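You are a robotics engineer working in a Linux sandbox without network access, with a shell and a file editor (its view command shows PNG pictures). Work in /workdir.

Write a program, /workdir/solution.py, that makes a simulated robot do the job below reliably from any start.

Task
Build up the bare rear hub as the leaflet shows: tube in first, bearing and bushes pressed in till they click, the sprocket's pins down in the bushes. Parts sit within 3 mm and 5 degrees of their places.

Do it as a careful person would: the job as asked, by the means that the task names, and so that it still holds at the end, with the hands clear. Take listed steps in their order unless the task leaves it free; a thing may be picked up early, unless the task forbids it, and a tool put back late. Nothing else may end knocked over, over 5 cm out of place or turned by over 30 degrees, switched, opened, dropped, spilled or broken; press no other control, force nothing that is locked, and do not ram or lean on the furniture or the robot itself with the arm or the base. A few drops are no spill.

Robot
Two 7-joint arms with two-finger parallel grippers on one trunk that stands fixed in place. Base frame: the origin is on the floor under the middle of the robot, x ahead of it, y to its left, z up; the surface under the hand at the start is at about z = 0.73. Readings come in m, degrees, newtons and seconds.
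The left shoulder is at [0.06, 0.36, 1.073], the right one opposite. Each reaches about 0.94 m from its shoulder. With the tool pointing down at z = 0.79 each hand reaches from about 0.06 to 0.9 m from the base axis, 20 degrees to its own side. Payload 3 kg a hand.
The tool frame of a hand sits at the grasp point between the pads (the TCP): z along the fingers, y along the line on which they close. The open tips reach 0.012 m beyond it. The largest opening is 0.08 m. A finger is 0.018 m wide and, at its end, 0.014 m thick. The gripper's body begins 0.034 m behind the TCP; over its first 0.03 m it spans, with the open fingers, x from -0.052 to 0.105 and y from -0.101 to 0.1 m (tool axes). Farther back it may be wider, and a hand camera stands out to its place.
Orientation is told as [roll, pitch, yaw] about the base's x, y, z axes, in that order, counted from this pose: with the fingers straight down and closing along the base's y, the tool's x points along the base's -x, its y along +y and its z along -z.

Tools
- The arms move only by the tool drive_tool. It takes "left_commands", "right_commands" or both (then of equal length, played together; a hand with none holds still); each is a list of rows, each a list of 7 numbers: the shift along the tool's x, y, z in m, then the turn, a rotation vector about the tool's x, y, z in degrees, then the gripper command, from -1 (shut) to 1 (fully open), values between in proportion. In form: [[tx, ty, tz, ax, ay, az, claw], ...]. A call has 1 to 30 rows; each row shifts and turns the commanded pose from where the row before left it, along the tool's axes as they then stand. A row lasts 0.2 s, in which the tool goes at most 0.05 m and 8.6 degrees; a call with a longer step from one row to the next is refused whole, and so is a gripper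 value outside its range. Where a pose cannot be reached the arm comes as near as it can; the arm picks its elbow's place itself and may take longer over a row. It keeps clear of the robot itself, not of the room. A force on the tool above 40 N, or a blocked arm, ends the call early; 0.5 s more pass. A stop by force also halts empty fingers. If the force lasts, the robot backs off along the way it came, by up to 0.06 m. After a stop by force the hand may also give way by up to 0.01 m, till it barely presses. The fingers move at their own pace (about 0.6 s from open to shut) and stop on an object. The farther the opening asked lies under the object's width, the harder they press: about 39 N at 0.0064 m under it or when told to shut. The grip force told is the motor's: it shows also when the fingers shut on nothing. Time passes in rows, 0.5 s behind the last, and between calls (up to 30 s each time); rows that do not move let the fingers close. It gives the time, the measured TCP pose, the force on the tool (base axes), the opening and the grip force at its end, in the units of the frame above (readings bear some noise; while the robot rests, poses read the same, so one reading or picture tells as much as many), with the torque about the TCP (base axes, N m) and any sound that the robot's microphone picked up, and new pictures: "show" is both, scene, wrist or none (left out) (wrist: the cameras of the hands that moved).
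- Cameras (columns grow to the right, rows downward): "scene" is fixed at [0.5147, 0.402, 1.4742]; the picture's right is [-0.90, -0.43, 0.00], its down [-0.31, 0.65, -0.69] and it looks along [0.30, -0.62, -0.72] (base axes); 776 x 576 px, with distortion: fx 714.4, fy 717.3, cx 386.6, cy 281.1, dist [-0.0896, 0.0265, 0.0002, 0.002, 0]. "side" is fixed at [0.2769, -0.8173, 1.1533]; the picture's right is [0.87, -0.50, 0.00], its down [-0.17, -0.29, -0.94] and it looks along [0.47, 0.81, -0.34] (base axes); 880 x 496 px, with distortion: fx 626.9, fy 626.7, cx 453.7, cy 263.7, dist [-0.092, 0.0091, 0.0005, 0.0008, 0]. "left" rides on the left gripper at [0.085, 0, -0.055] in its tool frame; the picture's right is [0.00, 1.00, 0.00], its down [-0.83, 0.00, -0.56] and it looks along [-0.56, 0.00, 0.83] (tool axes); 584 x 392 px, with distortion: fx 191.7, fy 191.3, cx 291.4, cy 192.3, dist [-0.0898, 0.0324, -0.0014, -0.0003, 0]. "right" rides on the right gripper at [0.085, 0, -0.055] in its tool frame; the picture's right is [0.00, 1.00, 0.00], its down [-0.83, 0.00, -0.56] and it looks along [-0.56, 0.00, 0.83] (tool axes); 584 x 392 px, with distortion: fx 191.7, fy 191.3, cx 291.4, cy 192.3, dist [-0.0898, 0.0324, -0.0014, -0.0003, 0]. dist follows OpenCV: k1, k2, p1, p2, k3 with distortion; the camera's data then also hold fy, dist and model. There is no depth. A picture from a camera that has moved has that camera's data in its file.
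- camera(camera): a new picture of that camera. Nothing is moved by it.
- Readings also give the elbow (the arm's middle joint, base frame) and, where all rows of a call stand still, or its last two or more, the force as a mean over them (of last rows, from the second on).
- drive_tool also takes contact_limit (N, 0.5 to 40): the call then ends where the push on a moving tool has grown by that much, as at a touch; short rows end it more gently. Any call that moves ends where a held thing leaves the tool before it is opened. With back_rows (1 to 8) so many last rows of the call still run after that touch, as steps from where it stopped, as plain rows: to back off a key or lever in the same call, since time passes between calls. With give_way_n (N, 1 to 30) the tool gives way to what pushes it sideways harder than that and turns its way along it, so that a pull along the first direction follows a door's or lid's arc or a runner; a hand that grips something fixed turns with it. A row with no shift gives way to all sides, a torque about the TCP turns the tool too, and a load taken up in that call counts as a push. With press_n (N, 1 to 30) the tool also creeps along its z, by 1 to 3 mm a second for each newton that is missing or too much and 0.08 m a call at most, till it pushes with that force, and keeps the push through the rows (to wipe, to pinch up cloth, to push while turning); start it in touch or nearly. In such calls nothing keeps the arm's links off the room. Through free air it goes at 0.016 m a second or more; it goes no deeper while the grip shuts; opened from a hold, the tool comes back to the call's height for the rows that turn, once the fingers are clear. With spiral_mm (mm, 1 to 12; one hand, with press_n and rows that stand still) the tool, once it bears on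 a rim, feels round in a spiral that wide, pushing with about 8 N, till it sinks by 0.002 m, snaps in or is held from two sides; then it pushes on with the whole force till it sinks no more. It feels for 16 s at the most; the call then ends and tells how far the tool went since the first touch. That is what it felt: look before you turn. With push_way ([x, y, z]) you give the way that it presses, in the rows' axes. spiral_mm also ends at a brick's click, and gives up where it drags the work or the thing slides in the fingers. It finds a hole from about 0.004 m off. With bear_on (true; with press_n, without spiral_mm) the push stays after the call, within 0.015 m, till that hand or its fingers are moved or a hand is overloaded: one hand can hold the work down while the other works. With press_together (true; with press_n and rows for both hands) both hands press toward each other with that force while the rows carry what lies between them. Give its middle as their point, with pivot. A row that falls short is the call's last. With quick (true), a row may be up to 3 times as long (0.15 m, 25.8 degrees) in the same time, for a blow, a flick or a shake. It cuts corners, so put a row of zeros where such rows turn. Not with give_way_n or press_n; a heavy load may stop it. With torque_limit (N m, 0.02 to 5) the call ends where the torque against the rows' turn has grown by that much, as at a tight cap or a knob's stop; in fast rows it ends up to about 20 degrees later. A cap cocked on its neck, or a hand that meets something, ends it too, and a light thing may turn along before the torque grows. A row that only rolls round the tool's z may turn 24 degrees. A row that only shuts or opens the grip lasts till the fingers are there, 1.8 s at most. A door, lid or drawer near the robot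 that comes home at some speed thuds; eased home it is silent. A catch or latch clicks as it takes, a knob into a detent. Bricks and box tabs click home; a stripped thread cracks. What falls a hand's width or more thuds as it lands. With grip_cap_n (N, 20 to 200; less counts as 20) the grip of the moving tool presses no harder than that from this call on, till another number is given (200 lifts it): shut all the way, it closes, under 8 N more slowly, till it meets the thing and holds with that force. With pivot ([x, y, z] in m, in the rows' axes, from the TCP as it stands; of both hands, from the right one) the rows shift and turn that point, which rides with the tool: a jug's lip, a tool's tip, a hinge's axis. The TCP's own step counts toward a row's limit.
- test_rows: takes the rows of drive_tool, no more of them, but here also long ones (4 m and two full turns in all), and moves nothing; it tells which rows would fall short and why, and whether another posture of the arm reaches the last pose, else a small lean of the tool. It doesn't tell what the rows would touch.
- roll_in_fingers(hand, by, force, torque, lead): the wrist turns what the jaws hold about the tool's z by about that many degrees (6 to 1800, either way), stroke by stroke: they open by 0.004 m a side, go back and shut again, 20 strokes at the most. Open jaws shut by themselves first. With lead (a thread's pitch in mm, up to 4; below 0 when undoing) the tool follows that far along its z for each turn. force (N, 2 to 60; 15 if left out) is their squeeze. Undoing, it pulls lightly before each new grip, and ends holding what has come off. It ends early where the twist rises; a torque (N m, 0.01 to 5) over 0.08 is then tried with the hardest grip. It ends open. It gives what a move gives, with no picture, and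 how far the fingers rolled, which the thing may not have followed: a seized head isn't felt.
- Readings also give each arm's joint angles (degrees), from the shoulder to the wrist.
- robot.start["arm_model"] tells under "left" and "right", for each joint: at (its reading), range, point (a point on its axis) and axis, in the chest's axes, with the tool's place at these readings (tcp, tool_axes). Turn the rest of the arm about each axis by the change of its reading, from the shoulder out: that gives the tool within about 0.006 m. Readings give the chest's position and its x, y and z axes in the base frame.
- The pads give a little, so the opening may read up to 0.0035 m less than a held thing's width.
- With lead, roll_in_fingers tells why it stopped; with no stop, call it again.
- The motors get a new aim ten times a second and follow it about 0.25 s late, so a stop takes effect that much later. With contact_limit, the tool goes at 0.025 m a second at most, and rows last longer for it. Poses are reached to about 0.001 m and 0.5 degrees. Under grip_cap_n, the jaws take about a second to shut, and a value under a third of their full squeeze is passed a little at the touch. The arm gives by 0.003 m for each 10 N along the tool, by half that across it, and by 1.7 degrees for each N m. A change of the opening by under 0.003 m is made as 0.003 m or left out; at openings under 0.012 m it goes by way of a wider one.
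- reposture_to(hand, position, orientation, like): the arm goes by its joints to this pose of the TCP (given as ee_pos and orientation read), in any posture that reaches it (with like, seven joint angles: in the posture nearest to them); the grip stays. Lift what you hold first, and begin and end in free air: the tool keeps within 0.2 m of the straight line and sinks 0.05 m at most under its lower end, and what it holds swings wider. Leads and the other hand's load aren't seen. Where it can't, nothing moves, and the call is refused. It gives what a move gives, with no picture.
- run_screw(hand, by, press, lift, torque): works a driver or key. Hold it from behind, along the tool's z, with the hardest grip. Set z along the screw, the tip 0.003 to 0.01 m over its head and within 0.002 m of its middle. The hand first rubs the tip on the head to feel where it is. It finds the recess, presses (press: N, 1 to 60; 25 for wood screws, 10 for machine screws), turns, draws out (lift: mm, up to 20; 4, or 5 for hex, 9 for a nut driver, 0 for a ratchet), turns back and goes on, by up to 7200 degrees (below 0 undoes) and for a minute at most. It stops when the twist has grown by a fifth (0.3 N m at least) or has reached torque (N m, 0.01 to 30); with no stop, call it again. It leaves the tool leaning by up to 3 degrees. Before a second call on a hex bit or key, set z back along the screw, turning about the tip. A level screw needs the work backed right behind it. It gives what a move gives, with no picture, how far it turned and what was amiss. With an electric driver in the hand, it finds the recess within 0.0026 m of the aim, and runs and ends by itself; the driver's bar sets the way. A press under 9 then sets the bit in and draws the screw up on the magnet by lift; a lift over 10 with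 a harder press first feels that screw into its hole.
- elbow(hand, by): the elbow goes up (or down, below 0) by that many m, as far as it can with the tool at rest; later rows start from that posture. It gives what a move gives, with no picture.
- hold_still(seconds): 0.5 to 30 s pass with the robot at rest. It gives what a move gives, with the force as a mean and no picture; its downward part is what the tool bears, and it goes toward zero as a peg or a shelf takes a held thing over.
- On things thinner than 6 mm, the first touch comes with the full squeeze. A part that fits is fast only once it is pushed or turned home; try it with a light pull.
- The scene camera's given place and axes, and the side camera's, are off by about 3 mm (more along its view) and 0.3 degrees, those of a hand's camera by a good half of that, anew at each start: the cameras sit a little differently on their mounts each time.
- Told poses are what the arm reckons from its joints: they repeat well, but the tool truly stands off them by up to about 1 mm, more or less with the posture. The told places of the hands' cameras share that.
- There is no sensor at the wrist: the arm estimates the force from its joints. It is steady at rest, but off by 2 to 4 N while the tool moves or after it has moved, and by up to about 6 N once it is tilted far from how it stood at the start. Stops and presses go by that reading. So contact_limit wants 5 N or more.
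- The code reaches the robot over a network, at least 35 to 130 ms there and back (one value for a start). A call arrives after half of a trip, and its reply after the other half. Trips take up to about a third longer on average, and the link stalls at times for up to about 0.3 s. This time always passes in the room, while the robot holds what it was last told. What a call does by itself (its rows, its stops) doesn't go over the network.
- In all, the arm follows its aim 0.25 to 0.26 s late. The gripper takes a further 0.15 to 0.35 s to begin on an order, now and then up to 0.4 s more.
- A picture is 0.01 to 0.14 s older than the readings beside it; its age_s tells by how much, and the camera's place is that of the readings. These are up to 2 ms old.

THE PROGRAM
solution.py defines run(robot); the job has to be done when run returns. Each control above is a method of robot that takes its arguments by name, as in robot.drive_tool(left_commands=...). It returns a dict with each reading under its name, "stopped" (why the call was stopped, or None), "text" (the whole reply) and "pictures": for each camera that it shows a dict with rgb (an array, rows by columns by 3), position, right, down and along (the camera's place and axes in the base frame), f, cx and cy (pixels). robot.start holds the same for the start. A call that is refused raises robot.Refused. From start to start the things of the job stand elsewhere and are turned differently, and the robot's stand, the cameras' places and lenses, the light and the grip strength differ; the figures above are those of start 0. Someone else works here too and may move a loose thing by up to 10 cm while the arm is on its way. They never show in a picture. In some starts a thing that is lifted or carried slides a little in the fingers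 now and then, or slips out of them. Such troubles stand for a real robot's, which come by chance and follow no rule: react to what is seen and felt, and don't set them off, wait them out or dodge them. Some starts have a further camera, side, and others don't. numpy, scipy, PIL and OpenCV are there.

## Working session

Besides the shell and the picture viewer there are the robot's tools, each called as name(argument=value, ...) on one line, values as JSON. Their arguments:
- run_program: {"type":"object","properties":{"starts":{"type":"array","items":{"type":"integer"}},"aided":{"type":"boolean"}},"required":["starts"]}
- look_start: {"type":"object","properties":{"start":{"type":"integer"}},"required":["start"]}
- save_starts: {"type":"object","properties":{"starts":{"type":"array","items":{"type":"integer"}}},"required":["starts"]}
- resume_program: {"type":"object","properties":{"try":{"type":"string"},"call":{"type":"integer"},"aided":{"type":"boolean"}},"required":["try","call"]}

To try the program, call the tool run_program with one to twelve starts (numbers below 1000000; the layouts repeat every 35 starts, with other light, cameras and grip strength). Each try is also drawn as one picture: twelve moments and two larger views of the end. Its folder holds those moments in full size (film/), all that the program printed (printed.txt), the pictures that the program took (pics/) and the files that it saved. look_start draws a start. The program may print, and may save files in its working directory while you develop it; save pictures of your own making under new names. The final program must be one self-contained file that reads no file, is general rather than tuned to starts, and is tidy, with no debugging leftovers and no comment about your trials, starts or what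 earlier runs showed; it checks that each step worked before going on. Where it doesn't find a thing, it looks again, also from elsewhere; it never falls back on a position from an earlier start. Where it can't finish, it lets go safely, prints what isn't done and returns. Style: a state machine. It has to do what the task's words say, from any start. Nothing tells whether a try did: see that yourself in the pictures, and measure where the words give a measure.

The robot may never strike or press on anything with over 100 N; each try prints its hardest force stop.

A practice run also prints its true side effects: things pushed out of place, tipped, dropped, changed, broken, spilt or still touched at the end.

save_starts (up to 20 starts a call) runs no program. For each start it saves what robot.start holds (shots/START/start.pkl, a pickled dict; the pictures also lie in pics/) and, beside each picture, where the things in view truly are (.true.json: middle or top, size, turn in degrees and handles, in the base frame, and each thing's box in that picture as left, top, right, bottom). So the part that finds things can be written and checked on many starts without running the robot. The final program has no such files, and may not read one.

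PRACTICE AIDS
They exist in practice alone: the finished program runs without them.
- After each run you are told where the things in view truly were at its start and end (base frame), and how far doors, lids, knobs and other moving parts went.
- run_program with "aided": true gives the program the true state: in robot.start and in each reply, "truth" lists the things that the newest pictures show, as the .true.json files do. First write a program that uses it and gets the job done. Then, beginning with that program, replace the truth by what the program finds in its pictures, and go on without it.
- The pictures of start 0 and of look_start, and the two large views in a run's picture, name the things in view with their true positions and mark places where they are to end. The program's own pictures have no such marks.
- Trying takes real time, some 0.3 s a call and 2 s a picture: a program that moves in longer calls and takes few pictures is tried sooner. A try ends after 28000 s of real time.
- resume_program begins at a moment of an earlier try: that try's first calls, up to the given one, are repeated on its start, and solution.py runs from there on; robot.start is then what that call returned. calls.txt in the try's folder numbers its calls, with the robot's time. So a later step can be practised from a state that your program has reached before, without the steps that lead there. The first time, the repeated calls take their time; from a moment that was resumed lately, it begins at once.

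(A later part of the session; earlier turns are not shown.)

run_program(starts=[241,242,243,244,245,246,247,248,249,250,251,252])

```text
start 241: the program ran to its end; ended at 470 s after 281 calls; force stops 0; side effects: none; picture: runs/032_start241/film.png
truly, at the start (base frame, m): bare rear hub middle [0.822, -0.123, 0.774], turned 92.0 degrees; black bearing spacer tube middle [0.613, 0.054, 0.751], turned 77.0 degrees; rear sprocket middle [0.683, -0.336, 0.749], turned 175.0 degrees; axle collar middle [0.871, -0.274, 0.742], turned 70.0 degrees; sealed wheel bearing middle [0.71, -0.05, 0.735], turned 77.0 degrees; rubber cush bush middle [0.686, 0.048, 0.744], turned -77.0 degrees; rubber cush bush middle [0.637, -0.112, 0.744], turned 36.0 degrees; rubber cush bush middle [0.739, 0.145, 0.744], turned -157.0 degrees; rubber cush bush middle [0.622, -0.174, 0.744], turned -66.0 degrees
truly, at the end (base frame, m): bare rear hub middle [0.821, -0.124, 0.774], turned 92.0 degrees; black bearing spacer tube middle [0.821, -0.123, 0.79], turned 76.0 degrees; rear sprocket middle [0.821, -0.124, 0.801], turned -88.0 degrees; axle collar middle [0.822, -0.124, 0.825], turned 103.0 degrees; sealed wheel bearing middle [0.821, -0.124, 0.816], turned 78.0 degrees; rubber cush bush middle [0.851, -0.151, 0.784], turned -137.0 degrees; rubber cush bush middle [0.792, -0.097, 0.784], turned 66.0 degrees; rubber cush bush middle [0.848, -0.094, 0.784], turned -169.0 degrees; rubber cush bush middle [0.794, -0.153, 0.784], turned 174.0 degrees
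The hub is built up.

start 242: the program ran to its end; ended at 499 s after 306 calls; force stops 0; side effects: none; picture: runs/032_start242/film.png
truly, at the start (base frame, m): bare rear hub middle [0.784, -0.116, 0.774], turned -83.0 degrees; black bearing spacer tube middle [0.855, -0.241, 0.751], turned 42.0 degrees; rear sprocket middle [0.621, -0.305, 0.749], turned 7.0 degrees; axle collar middle [0.848, 0.033, 0.742], turned -138.0 degrees; sealed wheel bearing middle [0.584, -0.181, 0.735], turned -53.0 degrees; rubber cush bush middle [0.645, 0.068, 0.744], turned 69.0 degrees; rubber cush bush middle [0.646, -0.194, 0.744], turned 68.0 degrees; rubber cush bush middle [0.614, -0.066, 0.744], turned 23.0 degrees; rubber cush bush middle [0.663, -0.133, 0.744], turned 108.0 degrees; collar block middle [0.775, -0.27, 0.737], turned -90.0 degrees
truly, at the end (base frame, m): bare rear hub middle [0.783, -0.116, 0.774], turned -83.0 degrees; black bearing spacer tube middle [0.783, -0.116, 0.79], turned 43.0 degrees; rear sprocket middle [0.783, -0.116, 0.801], turned 97.0 degrees; axle collar middle [0.783, -0.116, 0.825], turned -124.0 degrees; sealed wheel bearing middle [0.783, -0.116, 0.816], turned 23.0 degrees; rubber cush bush middle [0.808, -0.085, 0.784], turned 83.0 degrees; rubber cush bush middle [0.815, -0.141, 0.784], turned 142.0 degrees; rubber cush bush middle [0.752, -0.092, 0.784], turned -37.0 degrees; rubber cush bush middle [0.758, -0.148, 0.784], turned -13.0 degrees; blue plastic tray middle [0.76, 0.445, 0.745], turned -90.0 degrees
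Setback: the bearing did not go in.
The hub is built up.

start 243: the program ran to its end; ended at 513 s after 292 calls; force stops 0; side effects: none; picture: runs/032_start243/film.png
truly, at the start (base frame, m): bare rear hub middle [0.772, 0.024, 0.774], turned -105.0 degrees; black bearing spacer tube middle [0.65, 0.05, 0.751], turned -14.0 degrees; rear sprocket middle [0.638, -0.214, 0.749], turned -180.0 degrees; axle collar middle [0.65, -0.014, 0.742], turned 9.0 degrees; sealed wheel bearing middle [0.675, 0.156, 0.735], turned -120.0 degrees; rubber cush bush middle [0.786, -0.099, 0.744], turned 52.0 degrees; rubber cush bush middle [0.776, 0.214, 0.744], turned 23.0 degrees; rubber cush bush middle [0.825, 0.243, 0.744], turned 123.0 degrees; rubber cush bush middle [0.624, -0.117, 0.744], turned -97.0 degrees; collar block middle [0.775, -0.17, 0.737], turned -90.0 degrees
truly, at the end (base frame, m): bare rear hub middle [0.772, 0.021, 0.774], turned -107.0 degrees; black bearing spacer tube middle [0.772, 0.02, 0.79], turned -46.0 degrees; rear sprocket middle [0.772, 0.021, 0.801], turned -107.0 degrees; axle collar middle [0.772, 0.021, 0.825], turned 39.0 degrees; sealed wheel bearing middle [0.772, 0.021, 0.816], turned 133.0 degrees; rubber cush bush middle [0.736, 0.002, 0.784], turned 142.0 degrees; rubber cush bush middle [0.807, 0.039, 0.784], turned 51.0 degrees; rubber cush bush middle [0.79, -0.015, 0.784], turned 92.0 degrees; rubber cush bush middle [0.753, 0.056, 0.784], turned -54.0 degrees
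The hub is built up.

start 244: the program ran to its end; ended at 500 s after 286 calls; force stops 0; side effects: none; picture: runs/032_start244/film.png
truly, at the start (base frame, m): bare rear hub middle [0.645, 0.017, 0.774], turned 6.0 degrees; black bearing spacer tube middle [0.646, 0.328, 0.751], turned 143.0 degrees; rear sprocket middle [0.623, -0.163, 0.749], turned -97.0 degrees; axle collar middle [0.769, -0.185, 0.742], turned 44.0 degrees; sealed wheel bearing middle [0.619, 0.267, 0.735], turned 18.0 degrees; rubber cush bush middle [0.626, 0.147, 0.744], turned -146.0 degrees; rubber cush bush middle [0.811, 0.009, 0.744], turned -15.0 degrees; rubber cush bush middle [0.813, 0.219, 0.744], turned -83.0 degrees; rubber cush bush middle [0.55, 0.227, 0.744], turned 157.0 degrees; collar block middle [0.775, -0.12, 0.737], turned -90.0 degrees
truly, at the end (base frame, m): bare rear hub middle [0.645, 0.018, 0.774], turned 6.0 degrees; black bearing spacer tube middle [0.644, 0.017, 0.79], turned 54.0 degrees; rear sprocket middle [0.645, 0.018, 0.801], turned -84.0 degrees; axle collar middle [0.645, 0.018, 0.825], turned 119.0 degrees; sealed wheel bearing middle [0.645, 0.018, 0.816], turned -72.0 degrees; rubber cush bush middle [0.62, -0.013, 0.784], turned 20.0 degrees; rubber cush bush middle [0.67, 0.049, 0.784], turned 45.0 degrees; rubber cush bush middle [0.614, 0.043, 0.784], turned -128.0 degrees; rubber cush bush middle [0.676, -0.008, 0.784], turned 7.0 degrees
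The hub is built up.

start 245: the program ran to its end; ended at 820 s after 413 calls; force stops 0; side effects: none; picture: runs/032_start245/film.png
truly, at the start (base frame, m): bare rear hub middle [0.833, -0.131, 0.774], turned -86.0 degrees; black bearing spacer tube middle [0.756, 0.088, 0.751], turned 107.0 degrees; rear sprocket middle [0.682, -0.326, 0.749], turned -73.0 degrees; axle collar middle [0.628, -0.167, 0.742], turned 150.0 degrees; sealed wheel bearing middle [0.849, 0.008, 0.735], turned 8.0 degrees; rubber cush bush middle [0.694, -0.198, 0.744], turned -66.0 degrees; rubber cush bush middle [0.638, -0.076, 0.744], turned 119.0 degrees; rubber cush bush middle [0.686, -0.135, 0.744], turned 37.0 degrees; rubber cush bush middle [0.709, -0.007, 0.744], turned 23.0 degrees; blue plastic tray middle [0.81, 0.395, 0.745], turned -90.0 degrees; collar block middle [0.825, -0.32, 0.737], turned -90.0 degrees
truly, at the end (base frame, m): bare rear hub middle [0.832, -0.131, 0.774], turned -86.0 degrees; black bearing spacer tube middle [0.832, -0.131, 0.79], turned 154.0 degrees; rear sprocket middle [0.832, -0.131, 0.801], turned 4.0 degrees; axle collar middle [0.831, -0.131, 0.825], turned -150.0 degrees; sealed wheel bearing middle [0.832, -0.131, 0.816], turned 35.0 degrees; rubber cush bush middle [0.858, -0.101, 0.784], turned 13.0 degrees; rubber cush bush middle [0.806, -0.161, 0.784], turned -17.0 degrees; rubber cush bush middle [0.802, -0.105, 0.784], turned -8.0 degrees; rubber cush bush middle [0.862, -0.157, 0.784], turned 23.0 degrees
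Setback: the tube slipped out of the fingers.
Setback: the tube slipped out of the fingers.
Setback: the tube has shifted in the fingers.
Setback: the tube had to be set down.
Setback: the bearing slipped out of the fingers.
Setback: the bearing had to be set down.
The hub is built up.

start 246: the program ran to its end; ended at 534 s after 307 calls; force stops 0; side effects: none; picture: runs/032_start246/film.png
truly, at the start (base frame, m): bare rear hub middle [0.786, 0.048, 0.774], turned -92.0 degrees; black bearing spacer tube middle [0.722, 0.158, 0.751], turned 61.0 degrees; rear sprocket middle [0.631, -0.191, 0.749], turned 19.0 degrees; axle collar middle [0.617, 0.046, 0.742], turned -124.0 degrees; sealed wheel bearing middle [0.797, 0.228, 0.735], turned 83.0 degrees; rubber cush bush middle [0.576, -0.02, 0.744], turned 2.0 degrees; rubber cush bush middle [0.621, 0.159, 0.744], turned -159.0 degrees; rubber cush bush middle [0.681, -0.018, 0.744], turned -83.0 degrees; rubber cush bush middle [0.664, 0.26, 0.744], turned 3.0 degrees; collar block middle [0.775, -0.17, 0.737], turned -90.0 degrees; blue plastic tray middle [0.76, 0.545, 0.745], turned -90.0 degrees
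truly, at the end (base frame, m): bare rear hub middle [0.79, -0.041, 0.774], turned -92.0 degrees; black bearing spacer tube middle [0.79, -0.041, 0.79], turned 47.0 degrees; rear sprocket middle [0.791, -0.041, 0.801], turned 88.0 degrees; axle collar middle [0.791, -0.041, 0.825], turned -109.0 degrees; sealed wheel bearing middle [0.79, -0.041, 0.816], turned 23.0 degrees; rubber cush bush middle [0.761, -0.069, 0.784], turned 16.0 degrees; rubber cush bush middle [0.819, -0.014, 0.784], turned -144.0 degrees; rubber cush bush middle [0.818, -0.07, 0.784], turned -127.0 degrees; rubber cush bush middle [0.763, -0.012, 0.784], turned -87.0 degrees
Setback: the hub is not where it was.
The hub is built up.

start 247: the program ran to its end; ended at 473 s after 284 calls; force stops 0; side effects: none; picture: runs/032_start247/film.png
truly, at the start (base frame, m): bare rear hub middle [0.762, -0.075, 0.774], turned -87.0 degrees; black bearing spacer tube middle [0.723, 0.036, 0.751], turned 4.0 degrees; rear sprocket middle [0.63, -0.285, 0.749], turned -88.0 degrees; axle collar middle [0.771, -0.359, 0.742], turned 123.0 degrees; sealed wheel bearing middle [0.679, 0.077, 0.735], turned -3.0 degrees; rubber cush bush middle [0.788, 0.168, 0.744], turned 169.0 degrees; rubber cush bush middle [0.647, -0.032, 0.744], turned -2.0 degrees; rubber cush bush middle [0.626, 0.032, 0.744], turned 74.0 degrees; rubber cush bush middle [0.58, -0.029, 0.744], turned -110.0 degrees; collar block middle [0.775, -0.27, 0.737], turned -90.0 degrees
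truly, at the end (base frame, m): bare rear hub middle [0.761, -0.075, 0.774], turned -87.0 degrees; black bearing spacer tube middle [0.761, -0.075, 0.79], turned -86.0 degrees; rear sprocket middle [0.761, -0.075, 0.801], turned 3.0 degrees; axle collar middle [0.761, -0.075, 0.825], turned 153.0 degrees; sealed wheel bearing middle [0.761, -0.075, 0.816], turned -93.0 degrees; rubber cush bush middle [0.732, -0.048, 0.784], turned 123.0 degrees; rubber cush bush middle [0.735, -0.105, 0.784], turned -152.0 degrees; rubber cush bush middle [0.791, -0.102, 0.784], turned 13.0 degrees; rubber cush bush middle [0.788, -0.045, 0.784], turned -49.0 degrees; blue plastic tray middle [0.76, 0.445, 0.745], turned -90.0 degrees
The hub is built up.

start 248: the program ran to its end; ended at 486 s after 283 calls; force stops 0; side effects: none; picture: runs/032_start248/film.png
truly, at the start (base frame, m): bare rear hub middle [0.773, 0.041, 0.774], turned -106.0 degrees; black bearing spacer tube middle [0.575, 0.146, 0.751], turned -36.0 degrees; rear sprocket middle [0.641, -0.26, 0.749], turned -65.0 degrees; axle collar middle [0.765, -0.29, 0.742], turned 59.0 degrees; sealed wheel bearing middle [0.825, 0.216, 0.735], turned 157.0 degrees; rubber cush bush middle [0.676, -0.086, 0.744], turned -92.0 degrees; rubber cush bush middle [0.561, 0.006, 0.744], turned -164.0 degrees; rubber cush bush middle [0.621, 0.127, 0.744], turned 85.0 degrees; rubber cush bush middle [0.667, 0.217, 0.744], turned -26.0 degrees; collar block middle [0.775, -0.22, 0.737], turned -90.0 degrees; blue plastic tray middle [0.76, 0.495, 0.745], turned -90.0 degrees
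truly, at the end (base frame, m): bare rear hub middle [0.772, 0.041, 0.774], turned -106.0 degrees; black bearing spacer tube middle [0.771, 0.041, 0.79], turned -156.0 degrees; rear sprocket middle [0.772, 0.041, 0.801], turned -16.0 degrees; axle collar middle [0.772, 0.041, 0.825], turned 134.0 degrees; sealed wheel bearing middle [0.772, 0.041, 0.816], turned 127.0 degrees; rubber cush bush middle [0.807, 0.061, 0.784], turned -46.0 degrees; rubber cush bush middle [0.791, 0.006, 0.784], turned 135.0 degrees; rubber cush bush middle [0.752, 0.076, 0.784], turned -155.0 degrees; rubber cush bush middle [0.737, 0.022, 0.784], turned -42.0 degrees; blue plastic tray middle [0.76, 0.495, 0.745], turned -90.0 degrees
The hub is built up.

start 249: the program ran to its end; ended at 542 s after 300 calls; force stops 0; side effects: none; picture: runs/032_start249/film.png
truly, at the start (base frame, m): bare rear hub middle [0.778, -0.174, 0.774], turned -90.0 degrees; black bearing spacer tube middle [0.568, 0.021, 0.751], turned -146.0 degrees; rear sprocket middle [0.634, -0.356, 0.749], turned -4.0 degrees; axle collar middle [0.619, -0.104, 0.742], turned -66.0 degrees; sealed wheel bearing middle [0.72, -0.025, 0.735], turned 44.0 degrees; rubber cush bush middle [0.623, 0.121, 0.744], turned 22.0 degrees; rubber cush bush middle [0.81, 0.023, 0.744], turned -37.0 degrees; rubber cush bush middle [0.668, -0.208, 0.744], turned 30.0 degrees; rubber cush bush middle [0.618, -0.166, 0.744], turned -5.0 degrees; collar block middle [0.775, -0.32, 0.737], turned -90.0 degrees; blue plastic tray middle [0.76, 0.395, 0.745], turned -90.0 degrees
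truly, at the end (base frame, m): bare rear hub middle [0.79, -0.111, 0.774], turned -87.0 degrees; black bearing spacer tube middle [0.79, -0.111, 0.79], turned -99.0 degrees; rear sprocket middle [0.79, -0.111, 0.801], turned 93.0 degrees; axle collar middle [0.79, -0.111, 0.825], turned -20.0 degrees; sealed wheel bearing middle [0.79, -0.111, 0.816], turned 77.0 degrees; rubber cush bush middle [0.76, -0.084, 0.784], turned -23.0 degrees; rubber cush bush middle [0.817, -0.081, 0.784], turned -47.0 degrees; rubber cush bush middle [0.82, -0.138, 0.784], turned 106.0 degrees; rubber cush bush middle [0.763, -0.141, 0.784], turned -93.0 degrees; blue plastic tray middle [0.76, 0.395, 0.745], turned -90.0 degrees
Setback: the hub is not where it was.
The hub is built up.

start 250: the program ran to its end; ended at 539 s after 308 calls; force stops 0; side effects: none; picture: runs/032_start250/film.png
truly, at the start (base frame, m): bare rear hub middle [0.78, -0.05, 0.774], turned -90.0 degrees; black bearing spacer tube middle [0.85, 0.06, 0.751], turned 153.0 degrees; rear sprocket middle [0.628, -0.22, 0.749], turned -73.0 degrees; axle collar middle [0.773, -0.3, 0.742], turned 41.0 degrees; sealed wheel bearing middle [0.621, -0.085, 0.735], turned -33.0 degrees; rubber cush bush middle [0.619, -0.019, 0.744], turned 28.0 degrees; rubber cush bush middle [0.752, 0.121, 0.744], turned 94.0 degrees; rubber cush bush middle [0.688, 0.129, 0.744], turned -38.0 degrees; rubber cush bush middle [0.843, 0.153, 0.744], turned -95.0 degrees; collar block middle [0.775, -0.22, 0.737], turned -90.0 degrees; blue plastic tray middle [0.76, 0.495, 0.745], turned -90.0 degrees
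truly, at the end (base frame, m): bare rear hub middle [0.718, -0.094, 0.774], turned -88.0 degrees; black bearing spacer tube middle [0.718, -0.094, 0.79], turned 152.0 degrees; rear sprocket middle [0.719, -0.094, 0.801], turned 2.0 degrees; axle collar middle [0.719, -0.094, 0.825], turned 56.0 degrees; sealed wheel bearing middle [0.718, -0.094, 0.816], turned -32.0 degrees; rubber cush bush middle [0.691, -0.123, 0.784], turned 59.0 degrees; rubber cush bush middle [0.689, -0.067, 0.784], turned 78.0 degrees; rubber cush bush middle [0.747, -0.121, 0.784], turned -97.0 degrees; rubber cush bush middle [0.746, -0.065, 0.784], turned -65.0 degrees; blue plastic tray middle [0.76, 0.495, 0.745], turned -90.0 degrees
Setback: the hub is not where it was.
The hub is built up.

start 251: the program ran to its end; ended at 633 s after 336 calls; force stops 0; side effects: none; picture: runs/032_start251/film.png
truly, at the start (base frame, m): bare rear hub middle [0.747, 0.013, 0.774], turned 2.0 degrees; black bearing spacer tube middle [0.816, -0.103, 0.751], turned 148.0 degrees; rear sprocket middle [0.631, -0.176, 0.749], turned 29.0 degrees; axle collar middle [0.769, -0.11, 0.742], turned 75.0 degrees; sealed wheel bearing middle [0.804, 0.133, 0.735], turned -173.0 degrees; rubber cush bush middle [0.636, 0.228, 0.744], turned -16.0 degrees; rubber cush bush middle [0.679, 0.127, 0.744], turned 125.0 degrees; rubber cush bush middle [0.577, 0.134, 0.744], turned -107.0 degrees; rubber cush bush middle [0.542, 0.183, 0.744], turned -157.0 degrees; collar block middle [0.775, -0.22, 0.737], turned -90.0 degrees; blue plastic tray middle [0.76, 0.495, 0.745], turned -90.0 degrees
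truly, at the end (base frame, m): bare rear hub middle [0.747, 0.013, 0.774], turned 2.0 degrees; black bearing spacer tube middle [0.746, 0.013, 0.79], turned 163.0 degrees; rear sprocket middle [0.747, 0.014, 0.801], turned 2.0 degrees; axle collar middle [0.747, 0.013, 0.825], turned -2.0 degrees; sealed wheel bearing middle [0.747, 0.013, 0.816], turned 135.0 degrees; rubber cush bush middle [0.776, -0.014, 0.784], turned -106.0 degrees; rubber cush bush middle [0.718, 0.041, 0.784], turned -86.0 degrees; rubber cush bush middle [0.774, 0.042, 0.784], turned -151.0 degrees; rubber cush bush middle [0.719, -0.016, 0.784], turned 114.0 degrees; blue plastic tray middle [0.76, 0.495, 0.745], turned -90.0 degrees
Setback: the bush slipped out of the fingers.
Setback: the bush slipped out of the fingers.
The hub is built up.

start 252: the program ran to its end; ended at 524 s after 303 calls; force stops 0; side effects: none; picture: runs/032_start252/film.png
truly, at the start (base frame, m): bare rear hub middle [0.776, 0.018, 0.774], turned -95.0 degrees; black bearing spacer tube middle [0.875, 0.269, 0.751], turned 79.0 degrees; rear sprocket middle [0.618, -0.229, 0.749], turned 133.0 degrees; axle collar middle [0.842, -0.258, 0.742], turned 88.0 degrees; sealed wheel bearing middle [0.665, 0.176, 0.735], turned 76.0 degrees; rubber cush bush middle [0.563, 0.204, 0.744], turned -32.0 degrees; rubber cush bush middle [0.65, 0.053, 0.744], turned -138.0 degrees; rubber cush bush middle [0.633, -0.054, 0.744], turned 130.0 degrees; rubber cush bush middle [0.742, 0.213, 0.744], turned 127.0 degrees; collar block middle [0.775, -0.17, 0.737], turned -90.0 degrees
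truly, at the end (base frame, m): bare rear hub middle [0.774, 0.018, 0.774], turned -95.0 degrees; black bearing spacer tube middle [0.774, 0.018, 0.79], turned 63.0 degrees; rear sprocket middle [0.775, 0.018, 0.801], turned 175.0 degrees; axle collar middle [0.774, 0.018, 0.825], turned 118.0 degrees; sealed wheel bearing middle [0.774, 0.018, 0.816], turned 16.0 degrees; rubber cush bush middle [0.8, -0.012, 0.784], turned -166.0 degrees; rubber cush bush middle [0.749, 0.049, 0.784], turned -20.0 degrees; rubber cush bush middle [0.805, 0.044, 0.784], turned 129.0 degrees; rubber cush bush middle [0.744, -0.008, 0.784], turned 157.0 degrees
Setback: the bush is not where it was.
The hub is built up.
```

```bash
cd /workdir; cmp solution.py dev/final_v3.py
```

```text
(no output)
```

run_program(starts=[253,254,255,256,257,258,259,260,261,262,263,264])

```text
start 253: the program ran to its end; ended at 515 s after 298 calls; force stops 0; side effects: none; picture: runs/033_start253/film.png
truly, at the start (base frame, m): bare rear hub middle [0.832, -0.177, 0.774], turned -85.0 degrees; black bearing spacer tube middle [0.776, -0.017, 0.751], turned 104.0 degrees; rear sprocket middle [0.706, -0.354, 0.749], turned -93.0 degrees; axle collar middle [0.693, -0.211, 0.742], turned -70.0 degrees; sealed wheel bearing middle [0.847, -0.003, 0.735], turned 105.0 degrees; rubber cush bush middle [0.623, 0.01, 0.744], turned -26.0 degrees; rubber cush bush middle [0.677, -0.089, 0.744], turned 11.0 degrees; rubber cush bush middle [0.82, 0.052, 0.744], turned 81.0 degrees; rubber cush bush middle [0.623, -0.046, 0.744], turned -13.0 degrees
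truly, at the end (base frame, m): bare rear hub middle [0.832, -0.176, 0.774], turned -87.0 degrees; black bearing spacer tube middle [0.833, -0.176, 0.79], turned 87.0 degrees; rear sprocket middle [0.832, -0.175, 0.801], turned 3.0 degrees; axle collar middle [0.833, -0.176, 0.825], turned -49.0 degrees; sealed wheel bearing middle [0.832, -0.176, 0.816], turned 76.0 degrees; rubber cush bush middle [0.803, -0.149, 0.784], turned -57.0 degrees; rubber cush bush middle [0.806, -0.205, 0.784], turned -122.0 degrees; rubber cush bush middle [0.862, -0.202, 0.784], turned 21.0 degrees; rubber cush bush middle [0.859, -0.146, 0.784], turned 16.0 degrees
Setback: the bush is not where it was.
The hub is built up.

start 254: the program ran to its end; ended at 590 s after 331 calls; force stops 0; side effects: none; picture: runs/033_start254/film.png
truly, at the start (base frame, m): bare rear hub middle [0.789, -0.18, 0.774], turned -83.0 degrees; black bearing spacer tube middle [0.809, -0.057, 0.751], turned 97.0 degrees; rear sprocket middle [0.613, -0.169, 0.749], turned 83.0 degrees; axle collar middle [0.711, -0.381, 0.742], turned 152.0 degrees; sealed wheel bearing middle [0.592, 0.005, 0.735], turned -59.0 degrees; rubber cush bush middle [0.76, 0.014, 0.744], turned -51.0 degrees; rubber cush bush middle [0.744, 0.073, 0.744], turned 7.0 degrees; rubber cush bush middle [0.652, -0.059, 0.744], turned -172.0 degrees; rubber cush bush middle [0.877, 0.128, 0.744], turned 158.0 degrees; collar block middle [0.755, -0.341, 0.737], turned -107.0 degrees
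truly, at the end (base frame, m): bare rear hub middle [0.789, -0.18, 0.774], turned -84.0 degrees; black bearing spacer tube middle [0.789, -0.18, 0.79], turned 67.0 degrees; rear sprocket middle [0.789, -0.179, 0.801], turned -173.0 degrees; axle collar middle [0.788, -0.18, 0.825], turned -134.0 degrees; sealed wheel bearing middle [0.789, -0.18, 0.816], turned -30.0 degrees; rubber cush bush middle [0.764, -0.211, 0.784], turned 159.0 degrees; rubber cush bush middle [0.814, -0.149, 0.784], turned 8.0 degrees; rubber cush bush middle [0.82, -0.205, 0.784], turned 158.0 degrees; rubber cush bush middle [0.757, -0.155, 0.784], turned 128.0 degrees; collar block middle [0.755, -0.341, 0.737], turned -107.0 degrees; blue plastic tray middle [0.76, 0.395, 0.745], turned -90.0 degrees
Setback: the collar had to be set down.
Setback: the collar is out of reach.
The hub is built up.

start 255: the program ran to its end; ended at 497 s after 287 calls; force stops 0; side effects: none; picture: runs/033_start255/film.png
truly, at the start (base frame, m): bare rear hub middle [0.791, -0.084, 0.774], turned -87.0 degrees; black bearing spacer tube middle [0.638, 0.178, 0.751], turned -178.0 degrees; rear sprocket middle [0.632, -0.27, 0.749], turned -154.0 degrees; axle collar middle [0.664, -0.05, 0.742], turned -94.0 degrees; sealed wheel bearing middle [0.836, 0.146, 0.735], turned -48.0 degrees; rubber cush bush middle [0.781, 0.209, 0.744], turned -111.0 degrees; rubber cush bush middle [0.678, 0.012, 0.744], turned 121.0 degrees; rubber cush bush middle [0.796, 0.073, 0.744], turned 171.0 degrees; rubber cush bush middle [0.71, 0.081, 0.744], turned 5.0 degrees; collar block middle [0.775, -0.22, 0.737], turned -90.0 degrees
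truly, at the end (base frame, m): bare rear hub middle [0.79, -0.084, 0.774], turned -87.0 degrees; black bearing spacer tube middle [0.79, -0.084, 0.79], turned 153.0 degrees; rear sprocket middle [0.79, -0.084, 0.801], turned -87.0 degrees; axle collar middle [0.79, -0.084, 0.825], turned -78.0 degrees; sealed wheel bearing middle [0.79, -0.084, 0.816], turned -92.0 degrees; rubber cush bush middle [0.76, -0.057, 0.784], turned -141.0 degrees; rubber cush bush middle [0.763, -0.113, 0.784], turned -14.0 degrees; rubber cush bush middle [0.816, -0.054, 0.784], turned 156.0 degrees; rubber cush bush middle [0.819, -0.11, 0.784], turned -57.0 degrees; blue plastic tray middle [0.76, 0.495, 0.745], turned -90.0 degrees
The hub is built up.

start 256: the program ran to its end; ended at 464 s after 282 calls; force stops 0; side effects: none; picture: runs/033_start256/film.png
truly, at the start (base frame, m): bare rear hub middle [0.788, -0.082, 0.774], turned -94.0 degrees; black bearing spacer tube middle [0.794, 0.224, 0.751], turned 36.0 degrees; rear sprocket middle [0.598, -0.161, 0.749], turned -61.0 degrees; axle collar middle [0.623, -0.01, 0.742], turned -164.0 degrees; sealed wheel bearing middle [0.675, 0.134, 0.735], turned -111.0 degrees; rubber cush bush middle [0.798, 0.054, 0.744], turned 8.0 degrees; rubber cush bush middle [0.685, 0.046, 0.744], turned -144.0 degrees; rubber cush bush middle [0.58, 0.17, 0.744], turned 12.0 degrees; rubber cush bush middle [0.671, 0.218, 0.744], turned -121.0 degrees; collar block middle [0.775, -0.22, 0.737], turned -90.0 degrees; blue plastic tray middle [0.76, 0.495, 0.745], turned -90.0 degrees; rear hub leaflet middle [0.982, -0.051, 0.863], turned -90.0 degrees
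truly, at the end (base frame, m): bare rear hub middle [0.787, -0.082, 0.774], turned -94.0 degrees; black bearing spacer tube middle [0.787, -0.081, 0.79], turned -24.0 degrees; rear sprocket middle [0.788, -0.082, 0.801], turned -4.0 degrees; axle collar middle [0.788, -0.082, 0.825], turned -149.0 degrees; sealed wheel bearing middle [0.787, -0.082, 0.816], turned 174.0 degrees; rubber cush bush middle [0.761, -0.052, 0.784], turned 8.0 degrees; rubber cush bush middle [0.814, -0.112, 0.784], turned 151.0 degrees; rubber cush bush middle [0.757, -0.108, 0.784], turned -152.0 degrees; rubber cush bush middle [0.817, -0.055, 0.784], turned -151.0 degrees; blue plastic tray middle [0.76, 0.495, 0.745], turned -90.0 degrees
The hub is built up.

start 257: the program ran to its end; ended at 511 s after 311 calls; force stops 0; side effects: none; picture: runs/033_start257/film.png
truly, at the start (base frame, m): bare rear hub middle [0.817, -0.037, 0.774], turned -93.0 degrees; black bearing spacer tube middle [0.691, -0.04, 0.751], turned -163.0 degrees; rear sprocket middle [0.695, -0.21, 0.749], turned 95.0 degrees; axle collar middle [0.683, -0.083, 0.742], turned -85.0 degrees; sealed wheel bearing middle [0.688, 0.226, 0.735], turned -177.0 degrees; rubber cush bush middle [0.677, 0.027, 0.744], turned -80.0 degrees; rubber cush bush middle [0.765, 0.09, 0.744], turned -163.0 degrees; rubber cush bush middle [0.794, 0.187, 0.744], turned 127.0 degrees; rubber cush bush middle [0.609, 0.071, 0.744], turned 60.0 degrees; collar block middle [0.825, -0.22, 0.737], turned -90.0 degrees; blue plastic tray middle [0.81, 0.495, 0.745], turned -90.0 degrees
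truly, at the end (base frame, m): bare rear hub middle [0.816, -0.037, 0.774], turned -94.0 degrees; black bearing spacer tube middle [0.815, -0.038, 0.79], turned -72.0 degrees; rear sprocket middle [0.816, -0.037, 0.801], turned 176.0 degrees; axle collar middle [0.815, -0.037, 0.825], turned -40.0 degrees; sealed wheel bearing middle [0.816, -0.037, 0.816], turned 138.0 degrees; rubber cush bush middle [0.842, -0.067, 0.784], turned -95.0 degrees; rubber cush bush middle [0.846, -0.011, 0.784], turned -133.0 degrees; rubber cush bush middle [0.789, -0.007, 0.784], turned 82.0 degrees; rubber cush bush middle [0.786, -0.064, 0.784], turned 59.0 degrees
Setback: the tube slipped out of the fingers.
The hub is built up.

start 258: the program ran to its end; ended at 589 s after 336 calls; force stops 0; side effects: none; picture: runs/033_start258/film.png
truly, at the start (base frame, m): bare rear hub middle [0.786, -0.191, 0.774], turned -87.0 degrees; black bearing spacer tube middle [0.812, -0.025, 0.751], turned 179.0 degrees; rear sprocket middle [0.586, -0.127, 0.749], turned 66.0 degrees; axle collar middle [0.637, -0.298, 0.742], turned 149.0 degrees; sealed wheel bearing middle [0.811, 0.115, 0.735], turned -53.0 degrees; rubber cush bush middle [0.634, 0.031, 0.744], turned 72.0 degrees; rubber cush bush middle [0.637, 0.127, 0.744], turned -54.0 degrees; rubber cush bush middle [0.832, -0.067, 0.744], turned 165.0 degrees; rubber cush bush middle [0.685, 0.087, 0.744], turned 169.0 degrees; blue plastic tray middle [0.76, 0.395, 0.745], turned -90.0 degrees; collar block middle [0.775, -0.32, 0.737], turned -90.0 degrees
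truly, at the end (base frame, m): bare rear hub middle [0.786, -0.191, 0.774], turned -87.0 degrees; black bearing spacer tube middle [0.786, -0.191, 0.79], turned -166.0 degrees; rear sprocket middle [0.786, -0.191, 0.801], turned -177.0 degrees; axle collar middle [0.786, -0.191, 0.825], turned -122.0 degrees; sealed wheel bearing middle [0.786, -0.191, 0.816], turned -69.0 degrees; rubber cush bush middle [0.756, -0.164, 0.784], turned 12.0 degrees; rubber cush bush middle [0.815, -0.218, 0.784], turned -128.0 degrees; rubber cush bush middle [0.759, -0.221, 0.784], turned 1.0 degrees; rubber cush bush middle [0.813, -0.162, 0.784], turned 170.0 degrees; blue plastic tray middle [0.76, 0.395, 0.745], turned -90.0 degrees
Setback: the bearing had to be set down.
Setback: the fingers did not get hold of the bearing.
The hub is built up.

start 259: the program ran to its end; ended at 429 s after 273 calls; force stops 0; side effects: none; picture: runs/033_start259/film.png
truly, at the start (base frame, m): bare rear hub middle [0.75, 0.003, 0.774], turned -177.0 degrees; black bearing spacer tube middle [0.668, 0.281, 0.751], turned -101.0 degrees; rear sprocket middle [0.606, -0.212, 0.749], turned 32.0 degrees; axle collar middle [0.625, -0.055, 0.742], turned -77.0 degrees; sealed wheel bearing middle [0.727, 0.224, 0.735], turned -131.0 degrees; rubber cush bush middle [0.846, 0.167, 0.744], turned -133.0 degrees; rubber cush bush middle [0.681, 0.151, 0.744], turned 88.0 degrees; rubber cush bush middle [0.623, 0.135, 0.744], turned 37.0 degrees; rubber cush bush middle [0.846, 0.254, 0.744], turned 19.0 degrees; collar block middle [0.775, -0.17, 0.737], turned -90.0 degrees; blue plastic tray middle [0.76, 0.545, 0.745], turned -90.0 degrees
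truly, at the end (base frame, m): bare rear hub middle [0.749, 0.004, 0.774], turned -177.0 degrees; black bearing spacer tube middle [0.749, 0.004, 0.79], turned -176.0 degrees; rear sprocket middle [0.749, 0.004, 0.801], turned 93.0 degrees; axle collar middle [0.749, 0.004, 0.825], turned -91.0 degrees; sealed wheel bearing middle [0.749, 0.004, 0.816], turned -176.0 degrees; rubber cush bush middle [0.779, -0.023, 0.784], turned -164.0 degrees; rubber cush bush middle [0.719, 0.031, 0.784], turned -137.0 degrees; rubber cush bush middle [0.722, -0.026, 0.784], turned 37.0 degrees; rubber cush bush middle [0.776, 0.034, 0.784], turned 49.0 degrees
The hub is built up.

start 260: the program ran to its end; ended at 492 s after 286 calls; force stops 0; side effects: none; picture: runs/033_start260/film.png
truly, at the start (base frame, m): bare rear hub middle [0.792, 0.031, 0.774], turned -89.0 degrees; black bearing spacer tube middle [0.841, 0.176, 0.751], turned -68.0 degrees; rear sprocket middle [0.627, -0.106, 0.749], turned -2.0 degrees; axle collar middle [0.805, -0.096, 0.742], turned 69.0 degrees; sealed wheel bearing middle [0.595, 0.249, 0.735], turned 38.0 degrees; rubber cush bush middle [0.633, 0.072, 0.744], turned 174.0 degrees; rubber cush bush middle [0.709, 0.172, 0.744], turned -175.0 degrees; rubber cush bush middle [0.666, 0.251, 0.744], turned -1.0 degrees; rubber cush bush middle [0.596, 0.147, 0.744], turned 134.0 degrees; collar block middle [0.775, -0.17, 0.737], turned -90.0 degrees; blue plastic tray middle [0.76, 0.545, 0.745], turned -90.0 degrees
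truly, at the end (base frame, m): bare rear hub middle [0.791, 0.032, 0.774], turned -89.0 degrees; black bearing spacer tube middle [0.791, 0.031, 0.79], turned -84.0 degrees; rear sprocket middle [0.79, 0.032, 0.801], turned 1.0 degrees; axle collar middle [0.79, 0.031, 0.825], turned -6.0 degrees; sealed wheel bearing middle [0.791, 0.032, 0.816], turned -52.0 degrees; rubber cush bush middle [0.763, 0.003, 0.784], turned -172.0 degrees; rubber cush bush middle [0.819, 0.004, 0.784], turned 79.0 degrees; rubber cush bush middle [0.819, 0.06, 0.784], turned -15.0 degrees; rubber cush bush middle [0.762, 0.059, 0.784], turned 103.0 degrees
The hub is built up.

start 261: the program ran to its end; ended at 497 s after 287 calls; force stops 0; side effects: none; picture: runs/033_start261/film.png
truly, at the start (base frame, m): bare rear hub middle [0.784, -0.001, 0.774], turned -93.0 degrees; black bearing spacer tube middle [0.594, 0.035, 0.751], turned 89.0 degrees; rear sprocket middle [0.611, -0.094, 0.749], turned -176.0 degrees; axle collar middle [0.841, -0.193, 0.742], turned -2.0 degrees; sealed wheel bearing middle [0.828, 0.216, 0.735], turned -9.0 degrees; rubber cush bush middle [0.673, -0.21, 0.744], turned -144.0 degrees; rubber cush bush middle [0.768, -0.149, 0.744], turned -172.0 degrees; rubber cush bush middle [0.674, 0.157, 0.744], turned -117.0 degrees; rubber cush bush middle [0.597, 0.166, 0.744], turned -65.0 degrees; collar block middle [0.775, -0.27, 0.737], turned -90.0 degrees; blue plastic tray middle [0.76, 0.445, 0.745], turned -90.0 degrees
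truly, at the end (base frame, m): bare rear hub middle [0.781, -0.002, 0.774], turned -93.0 degrees; black bearing spacer tube middle [0.781, -0.002, 0.79], turned 43.0 degrees; rear sprocket middle [0.781, -0.003, 0.801], turned -93.0 degrees; axle collar middle [0.781, -0.002, 0.825], turned 13.0 degrees; sealed wheel bearing middle [0.781, -0.002, 0.816], turned 65.0 degrees; rubber cush bush middle [0.808, -0.032, 0.784], turned -129.0 degrees; rubber cush bush middle [0.811, 0.024, 0.784], turned -82.0 degrees; rubber cush bush middle [0.751, -0.029, 0.784], turned -88.0 degrees; rubber cush bush middle [0.754, 0.027, 0.784], turned -154.0 degrees; blue plastic tray middle [0.76, 0.445, 0.745], turned -90.0 degrees
The hub is built up.

start 262: the program ran to its end; ended at 468 s after 288 calls; force stops 0; side effects: none; picture: runs/033_start262/film.png
truly, at the start (base frame, m): bare rear hub middle [0.78, -0.05, 0.774], turned -90.0 degrees; black bearing spacer tube middle [0.808, 0.061, 0.751], turned -161.0 degrees; rear sprocket middle [0.638, -0.235, 0.749], turned 84.0 degrees; axle collar middle [0.728, 0.136, 0.742], turned 146.0 degrees; sealed wheel bearing middle [0.615, 0.027, 0.735], turned 57.0 degrees; rubber cush bush middle [0.577, -0.059, 0.744], turned 23.0 degrees; rubber cush bush middle [0.777, 0.207, 0.744], turned 13.0 degrees; rubber cush bush middle [0.673, -0.086, 0.744], turned -14.0 degrees; rubber cush bush middle [0.84, 0.232, 0.744], turned -152.0 degrees; collar block middle [0.775, -0.22, 0.737], turned -90.0 degrees; blue plastic tray middle [0.76, 0.495, 0.745], turned -90.0 degrees
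truly, at the end (base frame, m): bare rear hub middle [0.779, -0.05, 0.774], turned -90.0 degrees; black bearing spacer tube middle [0.779, -0.05, 0.79], turned 139.0 degrees; rear sprocket middle [0.778, -0.05, 0.801], turned 180.0 degrees; axle collar middle [0.779, -0.05, 0.825], turned 116.0 degrees; sealed wheel bearing middle [0.779, -0.05, 0.816], turned 12.0 degrees; rubber cush bush middle [0.807, -0.022, 0.784], turned 98.0 degrees; rubber cush bush middle [0.751, -0.021, 0.784], turned -33.0 degrees; rubber cush bush middle [0.807, -0.078, 0.784], turned -44.0 degrees; rubber cush bush middle [0.75, -0.078, 0.784], turned -138.0 degrees; blue plastic tray middle [0.76, 0.495, 0.745], turned -90.0 degrees
The hub is built up.

start 263: the program ran to its end; ended at 797 s after 409 calls; force stops 0; side effects: none; picture: runs/033_start263/film.png
truly, at the start (base frame, m): bare rear hub middle [0.76, -0.12, 0.774], turned -84.0 degrees; black bearing spacer tube middle [0.813, 0.083, 0.751], turned -160.0 degrees; rear sprocket middle [0.627, -0.319, 0.749], turned 89.0 degrees; axle collar middle [0.587, -0.207, 0.742], turned -86.0 degrees; sealed wheel bearing middle [0.713, 0.028, 0.735], turned -47.0 degrees; rubber cush bush middle [0.601, -0.132, 0.744], turned 117.0 degrees; rubber cush bush middle [0.847, 0.002, 0.744], turned 143.0 degrees; rubber cush bush middle [0.661, 0.071, 0.744], turned 178.0 degrees; rubber cush bush middle [0.566, 0.003, 0.744], turned 5.0 degrees; collar block middle [0.775, -0.27, 0.737], turned -90.0 degrees; blue plastic tray middle [0.76, 0.445, 0.745], turned -90.0 degrees
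truly, at the end (base frame, m): bare rear hub middle [0.759, -0.12, 0.774], turned -84.0 degrees; black bearing spacer tube middle [0.759, -0.12, 0.79], turned 169.0 degrees; rear sprocket middle [0.759, -0.12, 0.801], turned -175.0 degrees; axle collar middle [0.759, -0.12, 0.825], turned -12.0 degrees; sealed wheel bearing middle [0.759, -0.12, 0.816], turned -153.0 degrees; rubber cush bush middle [0.728, -0.095, 0.784], turned 132.0 degrees; rubber cush bush middle [0.79, -0.145, 0.784], turned 83.0 degrees; rubber cush bush middle [0.784, -0.089, 0.784], turned 26.0 degrees; rubber cush bush middle [0.734, -0.151, 0.784], turned -118.0 degrees; blue plastic tray middle [0.76, 0.445, 0.745], turned -90.0 degrees
Setback: the bush slipped out of the fingers.
Setback: the bush slipped out of the fingers.
Setback: the bush slipped out of the fingers.
Setback: the bush slipped out of the fingers.
Setback: the bush had to be set down.
The hub is built up.

start 264: the program ran to its end; ended at 621 s after 338 calls; force stops 0; side effects: none; picture: runs/033_start264/film.png
truly, at the start (base frame, m): bare rear hub middle [0.725, 0.069, 0.774], turned -158.0 degrees; black bearing spacer tube middle [0.897, 0.295, 0.751], turned -5.0 degrees; rear sprocket middle [0.629, -0.166, 0.749], turned 41.0 degrees; axle collar middle [0.844, -0.124, 0.742], turned 66.0 degrees; sealed wheel bearing middle [0.692, 0.264, 0.735], turned -18.0 degrees; rubber cush bush middle [0.707, 0.332, 0.744], turned -11.0 degrees; rubber cush bush middle [0.618, 0.209, 0.744], turned 106.0 degrees; rubber cush bush middle [0.753, 0.217, 0.744], turned -155.0 degrees; rubber cush bush middle [0.584, 0.034, 0.744], turned -76.0 degrees; collar block middle [0.775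, -0.12, 0.737], turned -90.0 degrees; rear hub leaflet middle [0.975, 0.008, 0.863], turned -91.0 degrees
truly, at the end (base frame, m): bare rear hub middle [0.724, 0.069, 0.774], turned -158.0 degrees; black bearing spacer tube middle [0.725, 0.069, 0.79], turned 180.0 degrees; rear sprocket middle [0.725, 0.07, 0.801], turned 112.0 degrees; axle collar middle [0.725, 0.069, 0.825], turned 82.0 degrees; sealed wheel bearing middle [0.724, 0.069, 0.816], turned -93.0 degrees; rubber cush bush middle [0.709, 0.033, 0.784], turned 19.0 degrees; rubber cush bush middle [0.761, 0.054, 0.784], turned 15.0 degrees; rubber cush bush middle [0.688, 0.085, 0.784], turned 160.0 degrees; rubber cush bush middle [0.74, 0.106, 0.784], turned -1.0 degrees
Setback: the tube slipped out of the fingers.
Setback: the tube had to be set down.
The hub is built up.
```

```bash
cd /workdir; cmp solution.py dev/final_v3.py
```

```text
(no output)
```

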